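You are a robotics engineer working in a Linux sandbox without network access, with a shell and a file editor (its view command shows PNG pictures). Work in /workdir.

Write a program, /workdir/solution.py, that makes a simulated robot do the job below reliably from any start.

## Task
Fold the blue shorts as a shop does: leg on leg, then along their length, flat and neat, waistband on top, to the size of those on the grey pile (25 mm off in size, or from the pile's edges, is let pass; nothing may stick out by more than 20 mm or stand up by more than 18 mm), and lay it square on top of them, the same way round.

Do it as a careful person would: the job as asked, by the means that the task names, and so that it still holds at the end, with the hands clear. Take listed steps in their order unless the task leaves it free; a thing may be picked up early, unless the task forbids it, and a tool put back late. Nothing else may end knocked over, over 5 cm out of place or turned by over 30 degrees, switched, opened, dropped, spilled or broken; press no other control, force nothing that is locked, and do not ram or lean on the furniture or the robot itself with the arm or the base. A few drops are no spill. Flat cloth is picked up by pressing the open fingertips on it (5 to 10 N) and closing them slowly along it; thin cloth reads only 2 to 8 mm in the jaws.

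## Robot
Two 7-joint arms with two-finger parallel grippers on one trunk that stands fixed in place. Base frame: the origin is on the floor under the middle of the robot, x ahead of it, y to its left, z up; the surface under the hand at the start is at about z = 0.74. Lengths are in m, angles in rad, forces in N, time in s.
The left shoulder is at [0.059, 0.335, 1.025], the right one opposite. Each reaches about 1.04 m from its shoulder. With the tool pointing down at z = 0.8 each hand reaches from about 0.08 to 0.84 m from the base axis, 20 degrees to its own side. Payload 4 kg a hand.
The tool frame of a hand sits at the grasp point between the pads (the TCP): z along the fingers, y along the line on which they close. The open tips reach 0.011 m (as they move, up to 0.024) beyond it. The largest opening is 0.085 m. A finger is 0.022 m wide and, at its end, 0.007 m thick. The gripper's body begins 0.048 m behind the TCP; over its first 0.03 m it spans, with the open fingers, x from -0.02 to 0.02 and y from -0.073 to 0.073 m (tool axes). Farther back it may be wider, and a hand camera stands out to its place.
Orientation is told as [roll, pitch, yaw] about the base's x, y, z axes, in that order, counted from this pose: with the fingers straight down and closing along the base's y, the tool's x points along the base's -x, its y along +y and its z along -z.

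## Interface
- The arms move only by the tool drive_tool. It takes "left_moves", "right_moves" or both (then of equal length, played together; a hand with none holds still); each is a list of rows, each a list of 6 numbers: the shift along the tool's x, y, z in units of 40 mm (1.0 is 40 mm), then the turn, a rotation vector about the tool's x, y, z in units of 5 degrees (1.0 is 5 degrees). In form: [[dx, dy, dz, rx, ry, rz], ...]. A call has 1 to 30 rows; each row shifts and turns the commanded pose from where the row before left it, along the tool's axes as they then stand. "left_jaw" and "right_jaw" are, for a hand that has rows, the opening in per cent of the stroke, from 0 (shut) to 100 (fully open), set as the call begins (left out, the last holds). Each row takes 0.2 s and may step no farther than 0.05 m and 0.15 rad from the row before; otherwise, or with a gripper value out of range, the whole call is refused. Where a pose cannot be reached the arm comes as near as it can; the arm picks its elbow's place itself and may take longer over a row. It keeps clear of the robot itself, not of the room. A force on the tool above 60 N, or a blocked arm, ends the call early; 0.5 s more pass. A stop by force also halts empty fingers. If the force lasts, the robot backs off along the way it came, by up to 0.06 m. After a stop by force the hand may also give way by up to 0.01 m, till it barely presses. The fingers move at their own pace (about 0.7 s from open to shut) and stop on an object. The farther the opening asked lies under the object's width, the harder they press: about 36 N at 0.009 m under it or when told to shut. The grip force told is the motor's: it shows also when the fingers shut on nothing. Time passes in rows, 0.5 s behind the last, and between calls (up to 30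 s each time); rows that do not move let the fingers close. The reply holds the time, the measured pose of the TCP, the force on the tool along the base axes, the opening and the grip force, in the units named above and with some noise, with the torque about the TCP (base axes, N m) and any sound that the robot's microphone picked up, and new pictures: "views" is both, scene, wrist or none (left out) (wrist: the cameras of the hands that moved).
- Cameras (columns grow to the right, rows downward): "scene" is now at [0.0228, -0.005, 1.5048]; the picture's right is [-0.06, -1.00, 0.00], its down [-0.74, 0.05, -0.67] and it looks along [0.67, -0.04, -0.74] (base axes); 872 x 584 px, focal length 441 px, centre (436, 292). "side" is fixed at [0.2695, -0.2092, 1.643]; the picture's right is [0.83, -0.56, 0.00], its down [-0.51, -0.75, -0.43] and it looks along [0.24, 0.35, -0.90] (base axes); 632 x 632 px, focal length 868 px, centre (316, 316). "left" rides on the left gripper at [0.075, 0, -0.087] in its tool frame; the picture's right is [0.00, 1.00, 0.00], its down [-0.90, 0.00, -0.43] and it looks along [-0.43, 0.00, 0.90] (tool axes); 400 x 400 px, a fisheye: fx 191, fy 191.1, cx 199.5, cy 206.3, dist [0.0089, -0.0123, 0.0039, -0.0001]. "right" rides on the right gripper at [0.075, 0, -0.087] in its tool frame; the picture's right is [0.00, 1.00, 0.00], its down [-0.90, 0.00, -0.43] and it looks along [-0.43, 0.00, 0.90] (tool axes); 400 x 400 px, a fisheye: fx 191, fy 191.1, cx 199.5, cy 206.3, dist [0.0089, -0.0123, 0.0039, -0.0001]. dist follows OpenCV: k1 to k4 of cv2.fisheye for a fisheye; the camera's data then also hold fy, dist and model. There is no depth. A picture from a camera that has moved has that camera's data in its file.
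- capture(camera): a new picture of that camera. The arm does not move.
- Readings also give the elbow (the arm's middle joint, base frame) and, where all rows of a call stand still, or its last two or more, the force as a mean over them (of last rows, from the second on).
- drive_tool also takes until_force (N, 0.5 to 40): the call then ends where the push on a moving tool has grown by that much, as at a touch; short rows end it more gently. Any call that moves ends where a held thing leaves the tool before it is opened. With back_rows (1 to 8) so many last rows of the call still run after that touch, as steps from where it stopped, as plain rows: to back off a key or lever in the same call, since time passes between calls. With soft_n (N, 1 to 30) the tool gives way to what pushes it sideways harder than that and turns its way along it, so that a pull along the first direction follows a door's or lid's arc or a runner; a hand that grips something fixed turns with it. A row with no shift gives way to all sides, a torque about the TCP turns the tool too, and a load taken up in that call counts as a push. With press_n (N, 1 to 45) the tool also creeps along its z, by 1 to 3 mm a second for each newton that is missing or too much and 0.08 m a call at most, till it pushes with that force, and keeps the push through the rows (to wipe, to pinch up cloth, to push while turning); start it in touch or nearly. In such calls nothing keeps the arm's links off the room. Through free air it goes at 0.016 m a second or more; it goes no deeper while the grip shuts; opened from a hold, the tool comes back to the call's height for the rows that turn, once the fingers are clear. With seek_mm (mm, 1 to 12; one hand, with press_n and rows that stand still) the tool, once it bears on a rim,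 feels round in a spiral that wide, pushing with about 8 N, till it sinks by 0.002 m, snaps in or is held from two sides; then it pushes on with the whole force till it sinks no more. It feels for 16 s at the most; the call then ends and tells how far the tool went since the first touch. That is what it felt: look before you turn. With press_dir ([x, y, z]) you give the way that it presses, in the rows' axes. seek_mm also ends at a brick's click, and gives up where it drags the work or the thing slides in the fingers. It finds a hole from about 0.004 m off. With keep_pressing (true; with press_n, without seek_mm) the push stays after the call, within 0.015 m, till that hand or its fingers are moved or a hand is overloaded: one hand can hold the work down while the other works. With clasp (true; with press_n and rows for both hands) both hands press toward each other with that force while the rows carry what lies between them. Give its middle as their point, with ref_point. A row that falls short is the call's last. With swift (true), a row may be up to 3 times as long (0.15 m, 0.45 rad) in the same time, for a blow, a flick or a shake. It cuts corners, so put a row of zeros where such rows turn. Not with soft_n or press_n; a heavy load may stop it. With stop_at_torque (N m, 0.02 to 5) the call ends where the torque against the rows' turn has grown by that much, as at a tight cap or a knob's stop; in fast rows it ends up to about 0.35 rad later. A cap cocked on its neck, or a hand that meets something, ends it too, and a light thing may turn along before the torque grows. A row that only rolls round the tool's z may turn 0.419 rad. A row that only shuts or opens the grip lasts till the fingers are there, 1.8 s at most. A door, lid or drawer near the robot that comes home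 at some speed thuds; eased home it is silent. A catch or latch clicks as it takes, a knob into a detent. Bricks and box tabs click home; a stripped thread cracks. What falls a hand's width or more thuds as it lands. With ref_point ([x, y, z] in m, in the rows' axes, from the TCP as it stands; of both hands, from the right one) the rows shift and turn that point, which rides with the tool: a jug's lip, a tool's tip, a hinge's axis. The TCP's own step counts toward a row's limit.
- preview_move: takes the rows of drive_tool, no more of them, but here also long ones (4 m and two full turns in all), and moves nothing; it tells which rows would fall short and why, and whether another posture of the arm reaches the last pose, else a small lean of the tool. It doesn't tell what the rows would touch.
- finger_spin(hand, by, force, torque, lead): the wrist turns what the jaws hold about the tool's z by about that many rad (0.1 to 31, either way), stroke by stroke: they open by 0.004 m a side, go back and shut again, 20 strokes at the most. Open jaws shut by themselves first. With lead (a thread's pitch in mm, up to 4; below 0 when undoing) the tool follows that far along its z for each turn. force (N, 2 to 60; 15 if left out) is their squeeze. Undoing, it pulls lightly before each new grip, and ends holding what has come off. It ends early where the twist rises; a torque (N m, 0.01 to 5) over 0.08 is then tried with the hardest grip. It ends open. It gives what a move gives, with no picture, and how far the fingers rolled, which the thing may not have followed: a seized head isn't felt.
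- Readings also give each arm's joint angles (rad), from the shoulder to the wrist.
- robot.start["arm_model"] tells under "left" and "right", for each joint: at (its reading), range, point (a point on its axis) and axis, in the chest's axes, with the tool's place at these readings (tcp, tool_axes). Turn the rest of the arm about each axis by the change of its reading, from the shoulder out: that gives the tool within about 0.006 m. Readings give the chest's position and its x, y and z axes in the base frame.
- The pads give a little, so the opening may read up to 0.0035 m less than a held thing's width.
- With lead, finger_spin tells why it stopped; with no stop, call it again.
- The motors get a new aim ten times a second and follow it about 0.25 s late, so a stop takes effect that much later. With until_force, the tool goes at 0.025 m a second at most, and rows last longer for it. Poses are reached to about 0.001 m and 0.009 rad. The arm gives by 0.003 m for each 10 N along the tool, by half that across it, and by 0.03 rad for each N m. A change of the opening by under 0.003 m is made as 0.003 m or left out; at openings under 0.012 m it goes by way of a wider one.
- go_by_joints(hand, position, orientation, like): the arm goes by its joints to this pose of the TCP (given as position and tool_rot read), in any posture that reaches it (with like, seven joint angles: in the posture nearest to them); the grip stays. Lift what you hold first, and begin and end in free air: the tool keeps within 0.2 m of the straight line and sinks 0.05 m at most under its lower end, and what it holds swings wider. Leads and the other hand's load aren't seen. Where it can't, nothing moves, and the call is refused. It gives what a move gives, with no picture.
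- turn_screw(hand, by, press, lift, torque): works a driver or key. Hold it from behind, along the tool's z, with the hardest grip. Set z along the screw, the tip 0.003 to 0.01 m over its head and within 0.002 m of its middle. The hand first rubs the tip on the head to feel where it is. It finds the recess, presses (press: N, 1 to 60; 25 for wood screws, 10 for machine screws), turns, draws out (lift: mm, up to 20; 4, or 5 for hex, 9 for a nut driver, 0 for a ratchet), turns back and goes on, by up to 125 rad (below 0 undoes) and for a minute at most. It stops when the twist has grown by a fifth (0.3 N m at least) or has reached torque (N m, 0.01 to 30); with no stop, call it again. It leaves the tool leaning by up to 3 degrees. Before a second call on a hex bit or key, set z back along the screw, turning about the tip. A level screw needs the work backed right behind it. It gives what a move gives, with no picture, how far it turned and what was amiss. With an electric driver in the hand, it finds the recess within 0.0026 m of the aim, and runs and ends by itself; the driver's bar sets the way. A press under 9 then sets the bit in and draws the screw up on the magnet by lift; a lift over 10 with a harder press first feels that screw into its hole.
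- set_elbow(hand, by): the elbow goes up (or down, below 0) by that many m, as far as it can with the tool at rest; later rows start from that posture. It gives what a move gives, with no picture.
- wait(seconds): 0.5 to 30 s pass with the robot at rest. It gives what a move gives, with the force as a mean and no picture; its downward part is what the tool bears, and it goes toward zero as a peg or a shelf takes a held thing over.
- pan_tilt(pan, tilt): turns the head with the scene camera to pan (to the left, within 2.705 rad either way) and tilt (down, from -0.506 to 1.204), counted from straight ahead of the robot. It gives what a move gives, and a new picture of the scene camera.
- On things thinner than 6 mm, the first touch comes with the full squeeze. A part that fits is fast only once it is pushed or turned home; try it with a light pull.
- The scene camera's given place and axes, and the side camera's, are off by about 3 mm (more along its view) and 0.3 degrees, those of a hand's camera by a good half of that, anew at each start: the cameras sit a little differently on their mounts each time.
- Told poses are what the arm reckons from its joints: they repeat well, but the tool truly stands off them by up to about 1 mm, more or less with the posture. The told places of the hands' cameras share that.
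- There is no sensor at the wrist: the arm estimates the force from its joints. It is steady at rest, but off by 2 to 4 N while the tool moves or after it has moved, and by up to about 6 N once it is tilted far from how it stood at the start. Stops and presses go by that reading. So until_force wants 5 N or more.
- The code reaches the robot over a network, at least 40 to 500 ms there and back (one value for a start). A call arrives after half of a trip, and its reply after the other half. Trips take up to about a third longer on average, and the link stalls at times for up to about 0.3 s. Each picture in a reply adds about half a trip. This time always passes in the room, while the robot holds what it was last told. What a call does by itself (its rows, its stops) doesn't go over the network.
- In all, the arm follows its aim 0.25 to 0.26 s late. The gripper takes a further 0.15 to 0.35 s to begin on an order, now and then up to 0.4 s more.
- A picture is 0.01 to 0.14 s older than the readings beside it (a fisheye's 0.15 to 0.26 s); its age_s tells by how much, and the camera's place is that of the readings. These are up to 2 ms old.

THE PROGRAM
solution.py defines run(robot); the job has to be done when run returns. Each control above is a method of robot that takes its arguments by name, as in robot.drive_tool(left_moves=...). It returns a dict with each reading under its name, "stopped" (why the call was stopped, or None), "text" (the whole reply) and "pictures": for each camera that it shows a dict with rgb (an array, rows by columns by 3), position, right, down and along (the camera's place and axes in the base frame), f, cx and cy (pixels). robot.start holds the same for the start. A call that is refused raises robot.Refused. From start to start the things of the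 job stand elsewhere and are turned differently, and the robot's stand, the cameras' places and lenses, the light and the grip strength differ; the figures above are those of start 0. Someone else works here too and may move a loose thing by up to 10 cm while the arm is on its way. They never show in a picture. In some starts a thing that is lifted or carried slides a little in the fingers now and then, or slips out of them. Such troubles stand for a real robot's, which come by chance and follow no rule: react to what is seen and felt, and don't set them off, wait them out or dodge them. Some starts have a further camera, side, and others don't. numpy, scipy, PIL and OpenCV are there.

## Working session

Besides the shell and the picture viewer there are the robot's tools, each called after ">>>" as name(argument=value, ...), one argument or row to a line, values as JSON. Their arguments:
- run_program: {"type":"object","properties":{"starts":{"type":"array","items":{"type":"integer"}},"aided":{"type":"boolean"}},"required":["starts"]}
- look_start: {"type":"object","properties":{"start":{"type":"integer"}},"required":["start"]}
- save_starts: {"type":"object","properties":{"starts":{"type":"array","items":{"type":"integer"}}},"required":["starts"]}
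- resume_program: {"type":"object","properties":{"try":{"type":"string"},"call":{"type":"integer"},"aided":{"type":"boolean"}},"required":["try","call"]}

Start 0 reads:
t: 0.0
left_position: [0.5081, 0.1922, 1.0345]
left_tool_rot: [0.0, 0.0, 0.0]
left_force: [0.0, 0.0, 0.0]
left_wrist_torque: [0.0, 0.0, 0.0]
left_gripper_width: 0.0853
left_finger_force: 0.1
left_joint angles: [-0.131, 0.482, -0.689, 1.379, 0.305, 1.386, 2.583]
left_elbow: [0.2488, 0.3619, 1.3989]
right_position: [0.4677, -0.2775, 1.0424]
right_tool_rot: [-0.002, 0.0, -0.003]
right_force: [0.0, 0.0, 0.0]
right_wrist_torque: [0.0, 0.0, 0.0]
right_gripper_width: 0.0853
right_finger_force: 0.0
right_joint angles: [-0.674, 0.565, -1.318, 1.543, 0.55, 1.461, 2.471]
right_elbow: [0.226, -0.4751, 1.383]
chest position: [0.0, 0.0, 1.0248]
chest axes: [[1.0, 0.0, 0.0], [0.0, 1.0, 0.0], [0.0, 0.0, 1.0]]
head pan, tilt: [-0.063, 0.836]
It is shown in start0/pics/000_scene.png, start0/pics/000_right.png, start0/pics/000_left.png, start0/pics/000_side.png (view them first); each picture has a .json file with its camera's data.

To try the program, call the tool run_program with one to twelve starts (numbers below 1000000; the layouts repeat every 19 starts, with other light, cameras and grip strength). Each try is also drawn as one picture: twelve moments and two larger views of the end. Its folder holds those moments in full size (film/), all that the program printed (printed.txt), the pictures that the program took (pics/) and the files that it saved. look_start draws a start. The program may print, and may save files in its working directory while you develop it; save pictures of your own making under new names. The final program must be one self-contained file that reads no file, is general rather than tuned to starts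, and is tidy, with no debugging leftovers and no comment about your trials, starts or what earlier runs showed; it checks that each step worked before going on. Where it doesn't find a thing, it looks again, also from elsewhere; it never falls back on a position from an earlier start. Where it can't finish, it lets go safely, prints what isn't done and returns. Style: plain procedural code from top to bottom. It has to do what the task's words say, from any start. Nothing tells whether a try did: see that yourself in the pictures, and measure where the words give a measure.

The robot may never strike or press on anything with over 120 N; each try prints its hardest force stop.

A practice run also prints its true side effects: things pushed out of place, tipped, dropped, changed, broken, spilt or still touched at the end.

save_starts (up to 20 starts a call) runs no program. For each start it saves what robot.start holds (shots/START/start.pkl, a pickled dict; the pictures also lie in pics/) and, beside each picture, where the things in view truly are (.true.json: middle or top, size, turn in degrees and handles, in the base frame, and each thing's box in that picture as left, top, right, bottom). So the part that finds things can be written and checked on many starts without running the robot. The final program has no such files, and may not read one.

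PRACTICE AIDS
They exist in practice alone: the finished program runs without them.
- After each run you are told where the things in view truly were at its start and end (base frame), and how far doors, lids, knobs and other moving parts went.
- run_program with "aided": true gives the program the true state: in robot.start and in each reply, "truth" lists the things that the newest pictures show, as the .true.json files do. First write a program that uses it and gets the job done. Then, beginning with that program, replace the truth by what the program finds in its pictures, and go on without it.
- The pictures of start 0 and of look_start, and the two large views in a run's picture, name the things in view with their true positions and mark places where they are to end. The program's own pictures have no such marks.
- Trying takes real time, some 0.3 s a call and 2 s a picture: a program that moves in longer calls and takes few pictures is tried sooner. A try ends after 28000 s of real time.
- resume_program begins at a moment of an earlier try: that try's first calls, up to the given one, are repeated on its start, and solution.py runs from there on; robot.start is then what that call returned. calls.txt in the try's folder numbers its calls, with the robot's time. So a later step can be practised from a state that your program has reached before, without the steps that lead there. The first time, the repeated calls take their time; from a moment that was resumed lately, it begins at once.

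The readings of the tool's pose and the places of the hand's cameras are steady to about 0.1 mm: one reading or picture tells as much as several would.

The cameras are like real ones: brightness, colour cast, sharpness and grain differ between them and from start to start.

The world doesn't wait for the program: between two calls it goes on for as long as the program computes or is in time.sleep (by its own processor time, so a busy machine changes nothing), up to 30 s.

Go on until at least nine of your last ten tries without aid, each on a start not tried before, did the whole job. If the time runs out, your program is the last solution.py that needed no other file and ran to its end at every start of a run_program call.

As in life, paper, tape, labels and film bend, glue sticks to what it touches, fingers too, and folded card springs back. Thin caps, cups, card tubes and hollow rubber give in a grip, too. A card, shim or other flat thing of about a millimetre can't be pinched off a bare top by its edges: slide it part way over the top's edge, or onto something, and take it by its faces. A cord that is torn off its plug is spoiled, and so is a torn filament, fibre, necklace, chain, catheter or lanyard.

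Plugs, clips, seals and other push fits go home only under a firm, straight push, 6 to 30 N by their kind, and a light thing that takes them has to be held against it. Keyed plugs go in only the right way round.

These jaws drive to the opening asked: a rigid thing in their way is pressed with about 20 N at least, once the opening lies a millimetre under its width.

```bash
cd /workdir; ls -laR . | head -50; for f in start0/pics/*.json; do echo $f; cat $f; echo; done; nproc; python3 -c "import cv2, scipy, numpy; print(cv2.__version__, scipy.__version__, numpy.__version__)"
```

```text
.:
total 16
drwxr-xr-x  4 agent agent 4096 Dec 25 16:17 .
drwxr-xr-x 22 root  root  4096 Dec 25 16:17 ..
drwxr-xr-x  2 agent agent 4096 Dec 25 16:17 pics
drwxr-xr-x  3 agent agent 4096 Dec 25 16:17 start0

./pics:
total 8
drwxr-xr-x 2 agent agent 4096 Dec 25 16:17 .
drwxr-xr-x 4 agent agent 4096 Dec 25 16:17 ..

./start0:
total 12
drwxr-xr-x 3 agent agent 4096 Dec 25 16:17 .
drwxr-xr-x 4 agent agent 4096 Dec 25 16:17 ..
drwxr-xr-x 2 agent agent 4096 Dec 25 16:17 pics

./start0/pics:
total 1504
drwxr-xr-x 2 agent agent   4096 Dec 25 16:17 .
drwxr-xr-x 3 agent agent   4096 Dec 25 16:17 ..
-rw-r--r-- 1 agent agent    273 Jan  1  1970 000_left.json
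-rw-r--r-- 1 agent agent 208741 Jan  1  1970 000_left.png
-rw-r--r-- 1 agent agent    273 Jan  1  1970 000_right.json
-rw-r--r-- 1 agent agent 183359 Jan  1  1970 000_right.png
-rw-r--r-- 1 agent agent    198 Jan  1  1970 000_scene.json
-rw-r--r-- 1 agent agent 572974 Jan  1  1970 000_scene.png
-rw-r--r-- 1 agent agent    198 Jan  1  1970 000_side.json
-rw-r--r-- 1 agent agent 546968 Jan  1  1970 000_side.png
start0/pics/000_left.json
{"position": [0.4326, 0.1914, 1.1209], "right": [-0.0003, 1.0, -0.0012], "down": [0.9031, 0.0007, 0.4295], "along": [0.4295, -0.0009, -0.9031], "f": 191.0, "cx": 199.5, "cy": 206.3, "fy": 191.1, "dist": [0.0089, -0.0123, 0.0039, -0.0001], "model": "fisheye", "age_s": 0.17}
start0/pics/000_right.json
{"position": [0.3927, -0.2769, 1.1294], "right": [0.0033, 1.0, -0.0022], "down": [0.9033, -0.0021, 0.429], "along": [0.429, -0.0035, -0.9033], "f": 191.0, "cx": 199.5, "cy": 206.3, "fy": 191.1, "dist": [0.0089, -0.0123, 0.0039, -0.0001], "model": "fisheye", "age_s": 0.253}
start0/pics/000_scene.json
{"position": [0.0228, -0.005, 1.5048], "right": [-0.0635, -0.998, 0.0], "down": [-0.7404, 0.0471, -0.6705], "along": [0.6691, -0.0426, -0.7419], "f": 440.6, "cx": 436.0, "cy": 292.0, "age_s": 0.033}
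start0/pics/000_side.json
{"position": [0.2695, -0.2092, 1.643], "right": [0.8266, -0.5627, 0.0], "down": [-0.5091, -0.7478, -0.4262], "along": [0.2399, 0.3523, -0.9046], "f": 868.2, "cx": 316.0, "cy": 316.0, "age_s": 0.052}
2
4.12.0 1.16.1 2.3.5
```

View /workdir/start0/pics/000_scene.png

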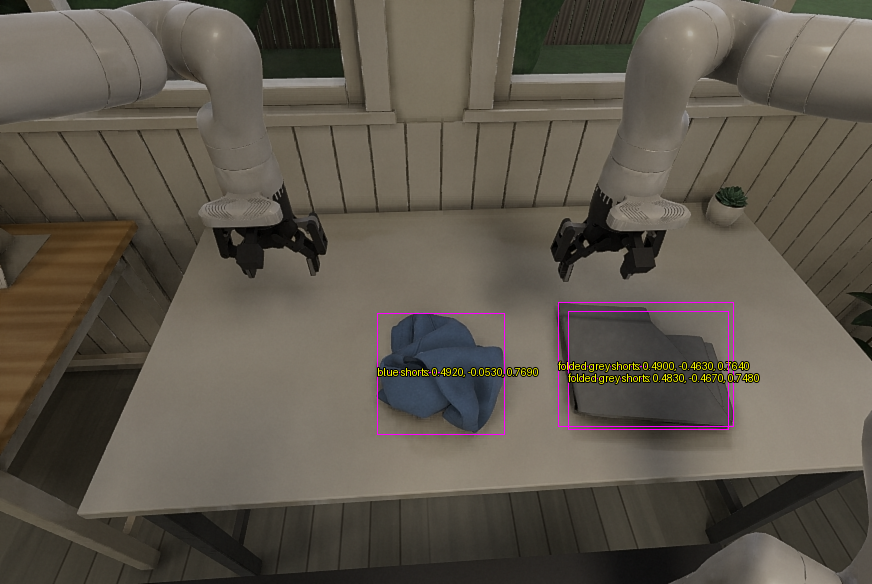

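View /workdir/start0/pics/000_side.png

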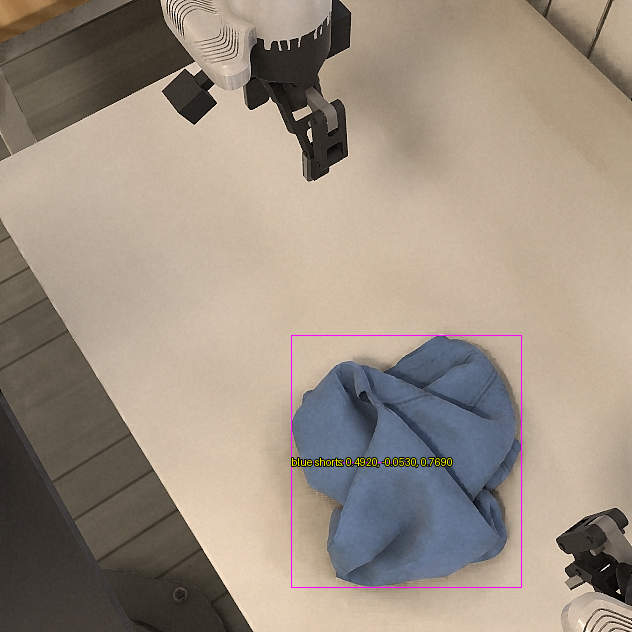

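View /workdir/start0/pics/000_left.png

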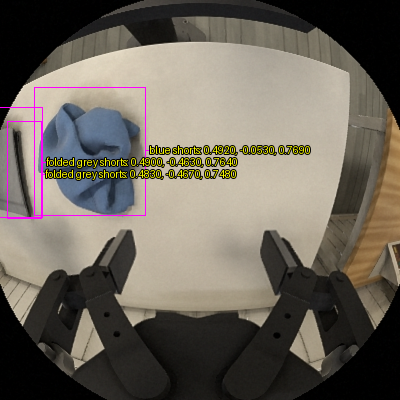

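View /workdir/start0/pics/000_right.png

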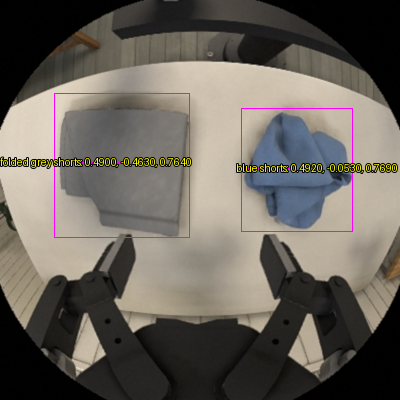

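>>> save_starts(
  starts=[0,1,2,3,4,5,6,7,8,9,10,11,12,13,14,15,16,17,18],
)

```text
shots/0: start.pkl, pics/000_scene.true.json, pics/000_right.true.json, pics/000_left.true.json, pics/000_side.true.json
shots/1: start.pkl, pics/000_scene.true.json, pics/000_right.true.json, pics/000_left.true.json, pics/000_side.true.json
shots/2: start.pkl, pics/000_scene.true.json, pics/000_right.true.json, pics/000_left.true.json, pics/000_side.true.json
shots/3: start.pkl, pics/000_scene.true.json, pics/000_right.true.json, pics/000_left.true.json, pics/000_side.true.json
shots/4: start.pkl, pics/000_scene.true.json, pics/000_right.true.json, pics/000_left.true.json, pics/000_side.true.json
shots/5: start.pkl, pics/000_scene.true.json, pics/000_right.true.json, pics/000_left.true.json, pics/000_side.true.json
shots/6: start.pkl, pics/000_scene.true.json, pics/000_right.true.json, pics/000_left.true.json, pics/000_side.true.json
shots/7: start.pkl, pics/000_scene.true.json, pics/000_right.true.json, pics/000_left.true.json, pics/000_side.true.json
shots/8: start.pkl, pics/000_scene.true.json, pics/000_right.true.json, pics/000_left.true.json, pics/000_side.true.json
shots/9: start.pkl, pics/000_scene.true.json, pics/000_right.true.json, pics/000_left.true.json, pics/000_side.true.json
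shots/10: start.pkl, pics/000_scene.true.json, pics/000_right.true.json, pics/000_left.true.json, pics/000_side.true.json
shots/11: start.pkl, pics/000_scene.true.json, pics/000_right.true.json, pics/000_left.true.json, pics/000_side.true.json
shots/12: start.pkl, pics/000_scene.true.json, pics/000_right.true.json, pics/000_left.true.json, pics/000_side.true.json
shots/13: start.pkl, pics/000_scene.true.json, pics/000_right.true.json, pics/000_left.true.json, pics/000_side.true.json
shots/14: start.pkl, pics/000_scene.true.json, pics/000_right.true.json, pics/000_left.true.json, pics/000_side.true.json
shots/15: start.pkl, pics/000_scene.true.json, pics/000_right.true.json, pics/000_left.true.json, pics/000_side.true.json
shots/16: start.pkl, pics/000_scene.true.json, pics/000_right.true.json, pics/000_left.true.json, pics/000_side.true.json
shots/17: start.pkl, pics/000_scene.true.json, pics/000_right.true.json, pics/000_left.true.json, pics/000_side.true.json
shots/18: start.pkl, pics/000_scene.true.json, pics/000_right.true.json, pics/000_left.true.json, pics/000_side.true.json
```

```bash
cd /workdir; ls -R shots/0; for f in shots/0/pics/*.true.json; do echo $f; cat $f; echo; done; python3 -c "
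import pickle
d=pickle.load(open('shots/0/start.pkl','rb'))
for k,v in d.items():
    if k=='pictures':
        for c,p in v.items(): print(c,{a:(b if a!='rgb' else b.shape) for a,b in p.items()})
    else: print(k,v)
"; pip list 2>/dev/null; free -g; which gcc g++ cc clang
```

```text
shots/0:
pics
start.pkl

shots/0/pics:
000_left.json
000_left.png
000_left.true.json
000_right.json
000_right.png
000_right.true.json
000_scene.json
000_scene.png
000_scene.true.json
000_side.json
000_side.png
000_side.true.json
shots/0/pics/000_left.true.json
{"time_s": 0.0, "things": [{"name": "blue shorts", "centre": [0.492, -0.053, 0.769], "corners": [[0.444, 0.074, 0.741], [0.361, -0.104, 0.741], [0.516, -0.177, 0.752], [0.615, 0.041, 0.742]], "top_z": 0.829, "own_corners": [[0.429, 0.019, 0.748], [0.402, -0.095, 0.741], [0.562, -0.084, 0.742], [0.478, 0.045, 0.745]], "lies_open": 0.2, "neck": [0.581, 0.02, 0.742], "box": [34, 87, 145, 215]}, {"name": "folded grey shorts", "centre": [0.49, -0.463, 0.764], "size": [0.317, 0.278, 0.016], "yaw": -97.0, "tilt": 0, "foot_top_z": [0.756, 0.772], "box": [-17, 107, 42, 217]}, {"name": "folded grey shorts", "centre": [0.483, -0.467, 0.748], "size": [0.317, 0.278, 0.016], "yaw": -100.0, "tilt": 0, "foot_top_z": [0.737, 0.758], "box": [7, 121, 41, 218]}]}
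shots/0/pics/000_right.true.json
{"time_s": 0.0, "things": [{"name": "blue shorts", "centre": [0.492, -0.053, 0.769], "corners": [[0.444, 0.074, 0.741], [0.361, -0.104, 0.741], [0.516, -0.177, 0.752], [0.615, 0.041, 0.742]], "top_z": 0.829, "own_corners": [[0.429, 0.019, 0.748], [0.402, -0.095, 0.741], [0.562, -0.084, 0.742], [0.478, 0.045, 0.745]], "lies_open": 0.2, "neck": [0.581, 0.02, 0.742], "box": [241, 108, 352, 231]}, {"name": "folded grey shorts", "centre": [0.49, -0.463, 0.764], "size": [0.317, 0.278, 0.016], "yaw": -97.0, "tilt": 0, "foot_top_z": [0.756, 0.772], "box": [54, 93, 189, 237]}, {"name": "folded grey shorts", "centre": [0.483, -0.467, 0.748], "size": [0.317, 0.278, 0.016], "yaw": -100.0, "tilt": 0, "foot_top_z": [0.737, 0.758]}]}
shots/0/pics/000_scene.true.json
{"time_s": 0.0, "things": [{"name": "blue shorts", "centre": [0.492, -0.053, 0.769], "corners": [[0.444, 0.074, 0.741], [0.361, -0.104, 0.741], [0.516, -0.177, 0.752], [0.615, 0.041, 0.742]], "top_z": 0.829, "own_corners": [[0.429, 0.019, 0.748], [0.402, -0.095, 0.741], [0.562, -0.084, 0.742], [0.478, 0.045, 0.745]], "lies_open": 0.2, "neck": [0.581, 0.02, 0.742], "box": [377, 313, 504, 434]}, {"name": "folded grey shorts", "centre": [0.49, -0.463, 0.764], "size": [0.317, 0.278, 0.016], "yaw": -97.0, "tilt": 0, "foot_top_z": [0.756, 0.772], "box": [558, 302, 733, 426]}, {"name": "folded grey shorts", "centre": [0.483, -0.467, 0.748], "size": [0.317, 0.278, 0.016], "yaw": -100.0, "tilt": 0, "foot_top_z": [0.737, 0.758], "box": [568, 311, 728, 429]}]}
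shots/0/pics/000_side.true.json
{"time_s": 0.0, "things": [{"name": "blue shorts", "centre": [0.492, -0.053, 0.769], "corners": [[0.444, 0.074, 0.741], [0.361, -0.104, 0.741], [0.516, -0.177, 0.752], [0.615, 0.041, 0.742]], "top_z": 0.829, "own_corners": [[0.429, 0.019, 0.748], [0.402, -0.095, 0.741], [0.562, -0.084, 0.742], [0.478, 0.045, 0.745]], "lies_open": 0.2, "neck": [0.581, 0.02, 0.742], "box": [291, 335, 521, 587]}, {"name": "folded grey shorts", "centre": [0.49, -0.463, 0.764], "size": [0.317, 0.278, 0.016], "yaw": -97.0, "tilt": 0, "foot_top_z": [0.756, 0.772]}, {"name": "folded grey shorts", "centre": [0.483, -0.467, 0.748], "size": [0.317, 0.278, 0.016], "yaw": -100.0, "tilt": 0, "foot_top_z": [0.737, 0.758]}]}
stopped None
text t: 0.0
left_position: [0.5081, 0.1922, 1.0345]
left_tool_rot: [0.0, 0.0, 0.0]
left_force: [0.0, 0.0, 0.0]
left_wrist_torque: [0.0, 0.0, 0.0]
left_gripper_width: 0.0853
left_finger_force: 0.1
left_joint angles: [-0.131, 0.482, -0.689, 1.379, 0.305, 1.386, 2.583]
left_elbow: [0.2488, 0.3619, 1.3989]
right_position: [0.4677, -0.2775, 1.0424]
right_tool_rot: [-0.002, 0.0, -0.003]
right_force: [0.0, 0.0, 0.0]
right_wrist_torque: [0.0, 0.0, 0.0]
right_gripper_width: 0.0853
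right_finger_force: 0.0
right_joint angles: [-0.674, 0.565, -1.318, 1.543, 0.55, 1.461, 2.471]
right_elbow: [0.226, -0.4751, 1.383]
chest position: [0.0, 0.0, 1.0248]
chest axes: [[1.0, 0.0, 0.0], [0.0, 1.0, 0.0], [0.0, 0.0, 1.0]]
head pan, tilt: [-0.063, 0.836]
t 0.0
left_position [0.5081, 0.1922, 1.0345]
left_tool_rot [0.0, 0.0, 0.0]
left_force [0.0, 0.0, 0.0]
left_wrist_torque [0.0, 0.0, 0.0]
left_gripper_width 0.0853
left_finger_force 0.1
left_joint angles [-0.131, 0.482, -0.689, 1.379, 0.305, 1.386, 2.583]
left_elbow [0.2488, 0.3619, 1.3989]
right_position [0.4677, -0.2775, 1.0424]
right_tool_rot [-0.002, 0.0, -0.003]
right_force [0.0, 0.0, 0.0]
right_wrist_torque [0.0, 0.0, 0.0]
right_gripper_width 0.0853
right_finger_force 0.0
right_joint angles [-0.674, 0.565, -1.318, 1.543, 0.55, 1.461, 2.471]
right_elbow [0.226, -0.4751, 1.383]
chest position [0.0, 0.0, 1.0248]
chest axes [[1.0, 0.0, 0.0], [0.0, 1.0, 0.0], [0.0, 0.0, 1.0]]
head pan, tilt [-0.063, 0.836]
scene {'position': array([ 0.0228, -0.005 ,  1.5048]), 'right': array([-0.0635, -0.998 ,  0.    ]), 'down': array([-0.7404,  0.0471, -0.6705]), 'along': array([ 0.6691, -0.0426, -0.7419]), 'f': 440.6, 'cx': 436.0, 'cy': 292.0, 'age_s': 0.033, 'rgb': (584, 872, 3)}
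right {'position': array([ 0.3927, -0.2769,  1.1294]), 'right': array([ 0.0033,  1.    , -0.0022]), 'down': array([ 0.9033, -0.0021,  0.429 ]), 'along': array([ 0.429 , -0.0035, -0.9033]), 'f': 191.0, 'cx': 199.5, 'cy': 206.3, 'fy': 191.1, 'dist': array([ 0.0089, -0.0123,  0.0039, -0.0001]), 'model': 'fisheye', 'age_s': 0.253, 'rgb': (400, 400, 3)}
left {'position': array([0.4326, 0.1914, 1.1209]), 'right': array([-3.0e-04,  1.0e+00, -1.2e-03]), 'down': array([9.031e-01, 7.000e-04, 4.295e-01]), 'along': array([ 4.295e-01, -9.000e-04, -9.031e-01]), 'f': 191.0, 'cx': 199.5, 'cy': 206.3, 'fy': 191.1, 'dist': array([ 0.0089, -0.0123,  0.0039, -0.0001]), 'model': 'fisheye', 'age_s': 0.17, 'rgb': (400, 400, 3)}
side {'position': array([ 0.2695, -0.2092,  1.643 ]), 'right': array([ 0.8266, -0.5627,  0.    ]), 'down': array([-0.5091, -0.7478, -0.4262]), 'along': array([ 0.2399,  0.3523, -0.9046]), 'f': 868.2, 'cx': 316.0, 'cy': 316.0, 'age_s': 0.052, 'rgb': (632, 632, 3)}
arm_model {'left': {'at': [-0.13038, 0.48206, -0.68975, 1.37968, 0.30508, 1.38649, 2.58274], 'range': [[-3.05433, 3.05433], [-2.19911, 2.19911], [-3.05433, 3.05433], [0.03491, 2.53073], [-3.05433, 3.05433], [-2.04204, 2.04204], [-3.05433, 3.05433]], 'point': [[0.06, 0.33, -0.1284], [0.0593, 0.3353, 0.0], [0.1552, 0.3543, 0.1864], [0.249, 0.3617, 0.3747], [0.4199, 0.2478, 0.3385], [0.5081, 0.1925, 0.3191], [0.5081, 0.1923, 0.1516]], 'axis': [[0.0, 0.0, -1.0], [-0.13, 0.9915, 0.0], [0.4597, 0.0603, 0.886], [0.4588, 0.8382, -0.295], [0.8339, -0.5208, -0.1828], [0.5297, 0.8482, 0.0002], [0.0006, -0.0001, -1.0]], 'slides': [False, False, False, False, False, False, False], 'tcp': [0.5082, 0.1923, 0.0096], 'tool_axes': [[-1.0, -0.0006, -0.0006], [-0.0006, 1.0, -0.0001], [0.0006, -0.0001, -1.0]]}, 'right': {'at': [-0.6744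, 0.56496, -1.3179, 1.54339, 0.54943, 1.46049, 2.47156], 'range': [[-3.05433, 3.05433], [-2.19911, 2.19911], [-3.05433, 3.05433], [0.03491, 2.53073], [-3.05433, 3.05433], [-2.04204, 2.04204], [-3.05433, 3.05433]], 'point': [[0.06, -0.33, -0.1284], [0.0566, -0.3342, 0.0], [0.1406, -0.4095, 0.1777], [0.2255, -0.4753, 0.3587], [0.3852, -0.3427, 0.3389], [0.4678, -0.2774, 0.3272], [0.4677, -0.2775, 0.1597]], 'axis': [[0.0, 0.0, 1.0], [0.6245, 0.781, 0.0], [-0.4181, 0.3343, -0.8446], [-0.4824, 0.7061, 0.5183], [-0.7809, -0.6148, 0.1108], [-0.6187, 0.7857, -0.0008], [0.0, 0.0011, 1.0]], 'slides': [False, False, False, False, False, False, False], 'tcp': [0.4677, -0.2776, 0.0177], 'tool_axes': [[-1.0, 0.003, 0.0], [0.003, 1.0, -0.0011], [0.0, -0.0011, -1.0]]}}
               total        used        free      shared  buff/cache   available
Mem:               3           0           3           0           0           3
Swap:              0           0           0which: no gcc in (/usr/local/sbin:/usr/local/bin:/usr/sbin:/usr/bin:/sbin:/bin)
which: no g++ in (/usr/local/sbin:/usr/local/bin:/usr/sbin:/usr/bin:/sbin:/bin)
which: no cc in (/usr/local/sbin:/usr/local/bin:/usr/sbin:/usr/bin:/sbin:/bin)
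which: no clang in (/usr/local/sbin:/usr/local/bin:/usr/sbin:/usr/bin:/sbin:/bin)
```

```bash
cd /workdir; mkdir -p dev; cat > dev/mont.py <<'E'
import pickle, numpy as np, cv2, json
ims=[]
for s in range(19):
    d=pickle.load(open(f'shots/{s}/start.pkl','rb'))
    im=d['pictures']['scene']['rgb'][...,::-1].copy()
    cv2.putText(im,str(s),(10,40),0,1.4,(0,255,255),3)
    ims.append(cv2.resize(im,(654,438),interpolation=cv2.INTER_AREA))
    p=d['pictures']['scene']
    print(s,list(d['pictures']),np.round(p['position'],3),p['f'],d['left_position'],d['right_position'])
    for o in json.load(open(f'shots/{s}/pics/000_scene.true.json')):
        print('   ',o)
ims.append(ims[0]*0);ims.append(ims[0]*0)
cv2.imwrite('dev/m1.png',np.vstack([np.hstack(ims[i*3:i*3+3]) for i in range(3)]))
cv2.imwrite('dev/m2.png',np.vstack([np.hstack(ims[i*3:i*3+3]) for i in range(3,7)]))
E
python3 dev/mont.py
```

```text
0 ['scene', 'right', 'left', 'side'] [ 0.023 -0.005  1.505] 440.6 [0.5081, 0.1922, 1.0345] [0.4677, -0.2775, 1.0424]
    time_s
    things
1 ['scene', 'right', 'left', 'side'] [ 0.004 -0.027  1.488] 353.0 [0.5054, 0.1991, 1.0076] [0.4683, -0.2747, 1.0357]
    time_s
    things
2 ['scene', 'right', 'left', 'side'] [-0.024 -0.062  1.493] 354.1 [0.3737, -0.0444, 1.0968] [0.4955, -0.5192, 1.0497]
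    time_s
    things
3 ['scene', 'right', 'left', 'side'] [ 0.009 -0.034  1.497] 346.2 [0.4554, -0.0651, 1.1075] [0.4069, -0.4154, 1.0897]
    time_s
    things
4 ['scene', 'right', 'left', 'side'] [-1.000e-03 -3.200e-02  1.486e+00] 361.3 [0.54, 0.0582, 1.0694] [0.452, -0.3017, 1.0966]
    time_s
    things
5 ['scene', 'right', 'left', 'side'] [ 0.021 -0.029  1.511] 357.4 [0.5431, 0.0197, 1.0852] [0.5152, -0.3741, 1.0677]
    time_s
    things
6 ['scene', 'right', 'left', 'side'] [ 0.007 -0.025  1.491] 351.0 [0.3761, -0.0081, 1.008] [0.4483, -0.5126, 1.0597]
    time_s
    things
7 ['scene', 'right', 'left', 'side'] [ 0.012 -0.016  1.493] 387.0 [0.4379, 0.1423, 1.0655] [0.5083, -0.1918, 1.0447]
    time_s
    things
8 ['scene', 'right', 'left', 'side'] [0.013 0.024 1.496] 414.3 [0.4813, 0.2524, 1.0567] [0.3725, -0.0526, 1.0564]
    time_s
    things
9 ['scene', 'right', 'left', 'side'] [0.014 0.028 1.499] 429.2 [0.4359, 0.4313, 1.0831] [0.3756, -0.0235, 1.0613]
    time_s
    things
10 ['scene', 'right', 'left', 'side'] [ 0.014 -0.049  1.516] 409.7 [0.5335, 0.1022, 1.0153] [0.4511, -0.3845, 1.1001]
    time_s
    things
11 ['scene', 'right', 'left', 'side'] [ 0.017 -0.016  1.498] 353.6 [0.4521, 0.0846, 1.0501] [0.453, -0.2997, 1.0565]
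    time_s
    things
12 ['scene', 'right', 'left', 'side'] [ 0.002 -0.047  1.498] 352.3 [0.541, 0.0528, 1.0934] [0.4253, -0.3382, 1.0671]
    time_s
    things
13 ['scene', 'right', 'left', 'side'] [0.016 0.028 1.502] 404.2 [0.4279, 0.5251, 1.0679] [0.3737, 0.0457, 1.0628]
    time_s
    things
14 ['scene', 'right', 'left', 'side'] [ 0.021 -0.023  1.508] 334.1 [0.5191, 0.1621, 1.0193] [0.4898, -0.2367, 1.0095]
    time_s
    things
15 ['scene', 'right', 'left', 'side'] [ 0.007 -0.021  1.489] 392.8 [0.4083, 0.2119, 1.0869] [0.4982, -0.218, 1.0479]
    time_s
    things
16 ['scene', 'right', 'left', 'side'] [ 0.017 -0.022  1.501] 435.9 [0.4514, 0.0853, 1.0466] [0.5126, -0.3556, 1.0352]
    time_s
    things
17 ['scene', 'right', 'left', 'side'] [-1.000e-03  4.200e-02  1.492e+00] 428.4 [0.454, 0.5493, 1.023] [0.3735, 0.0412, 0.9778]
    time_s
    things
18 ['scene', 'right', 'left', 'side'] [ 0.018 -0.011  1.498] 338.7 [0.5385, 0.0763, 1.0552] [0.4425, -0.3153, 1.0997]
    time_s
    things
```

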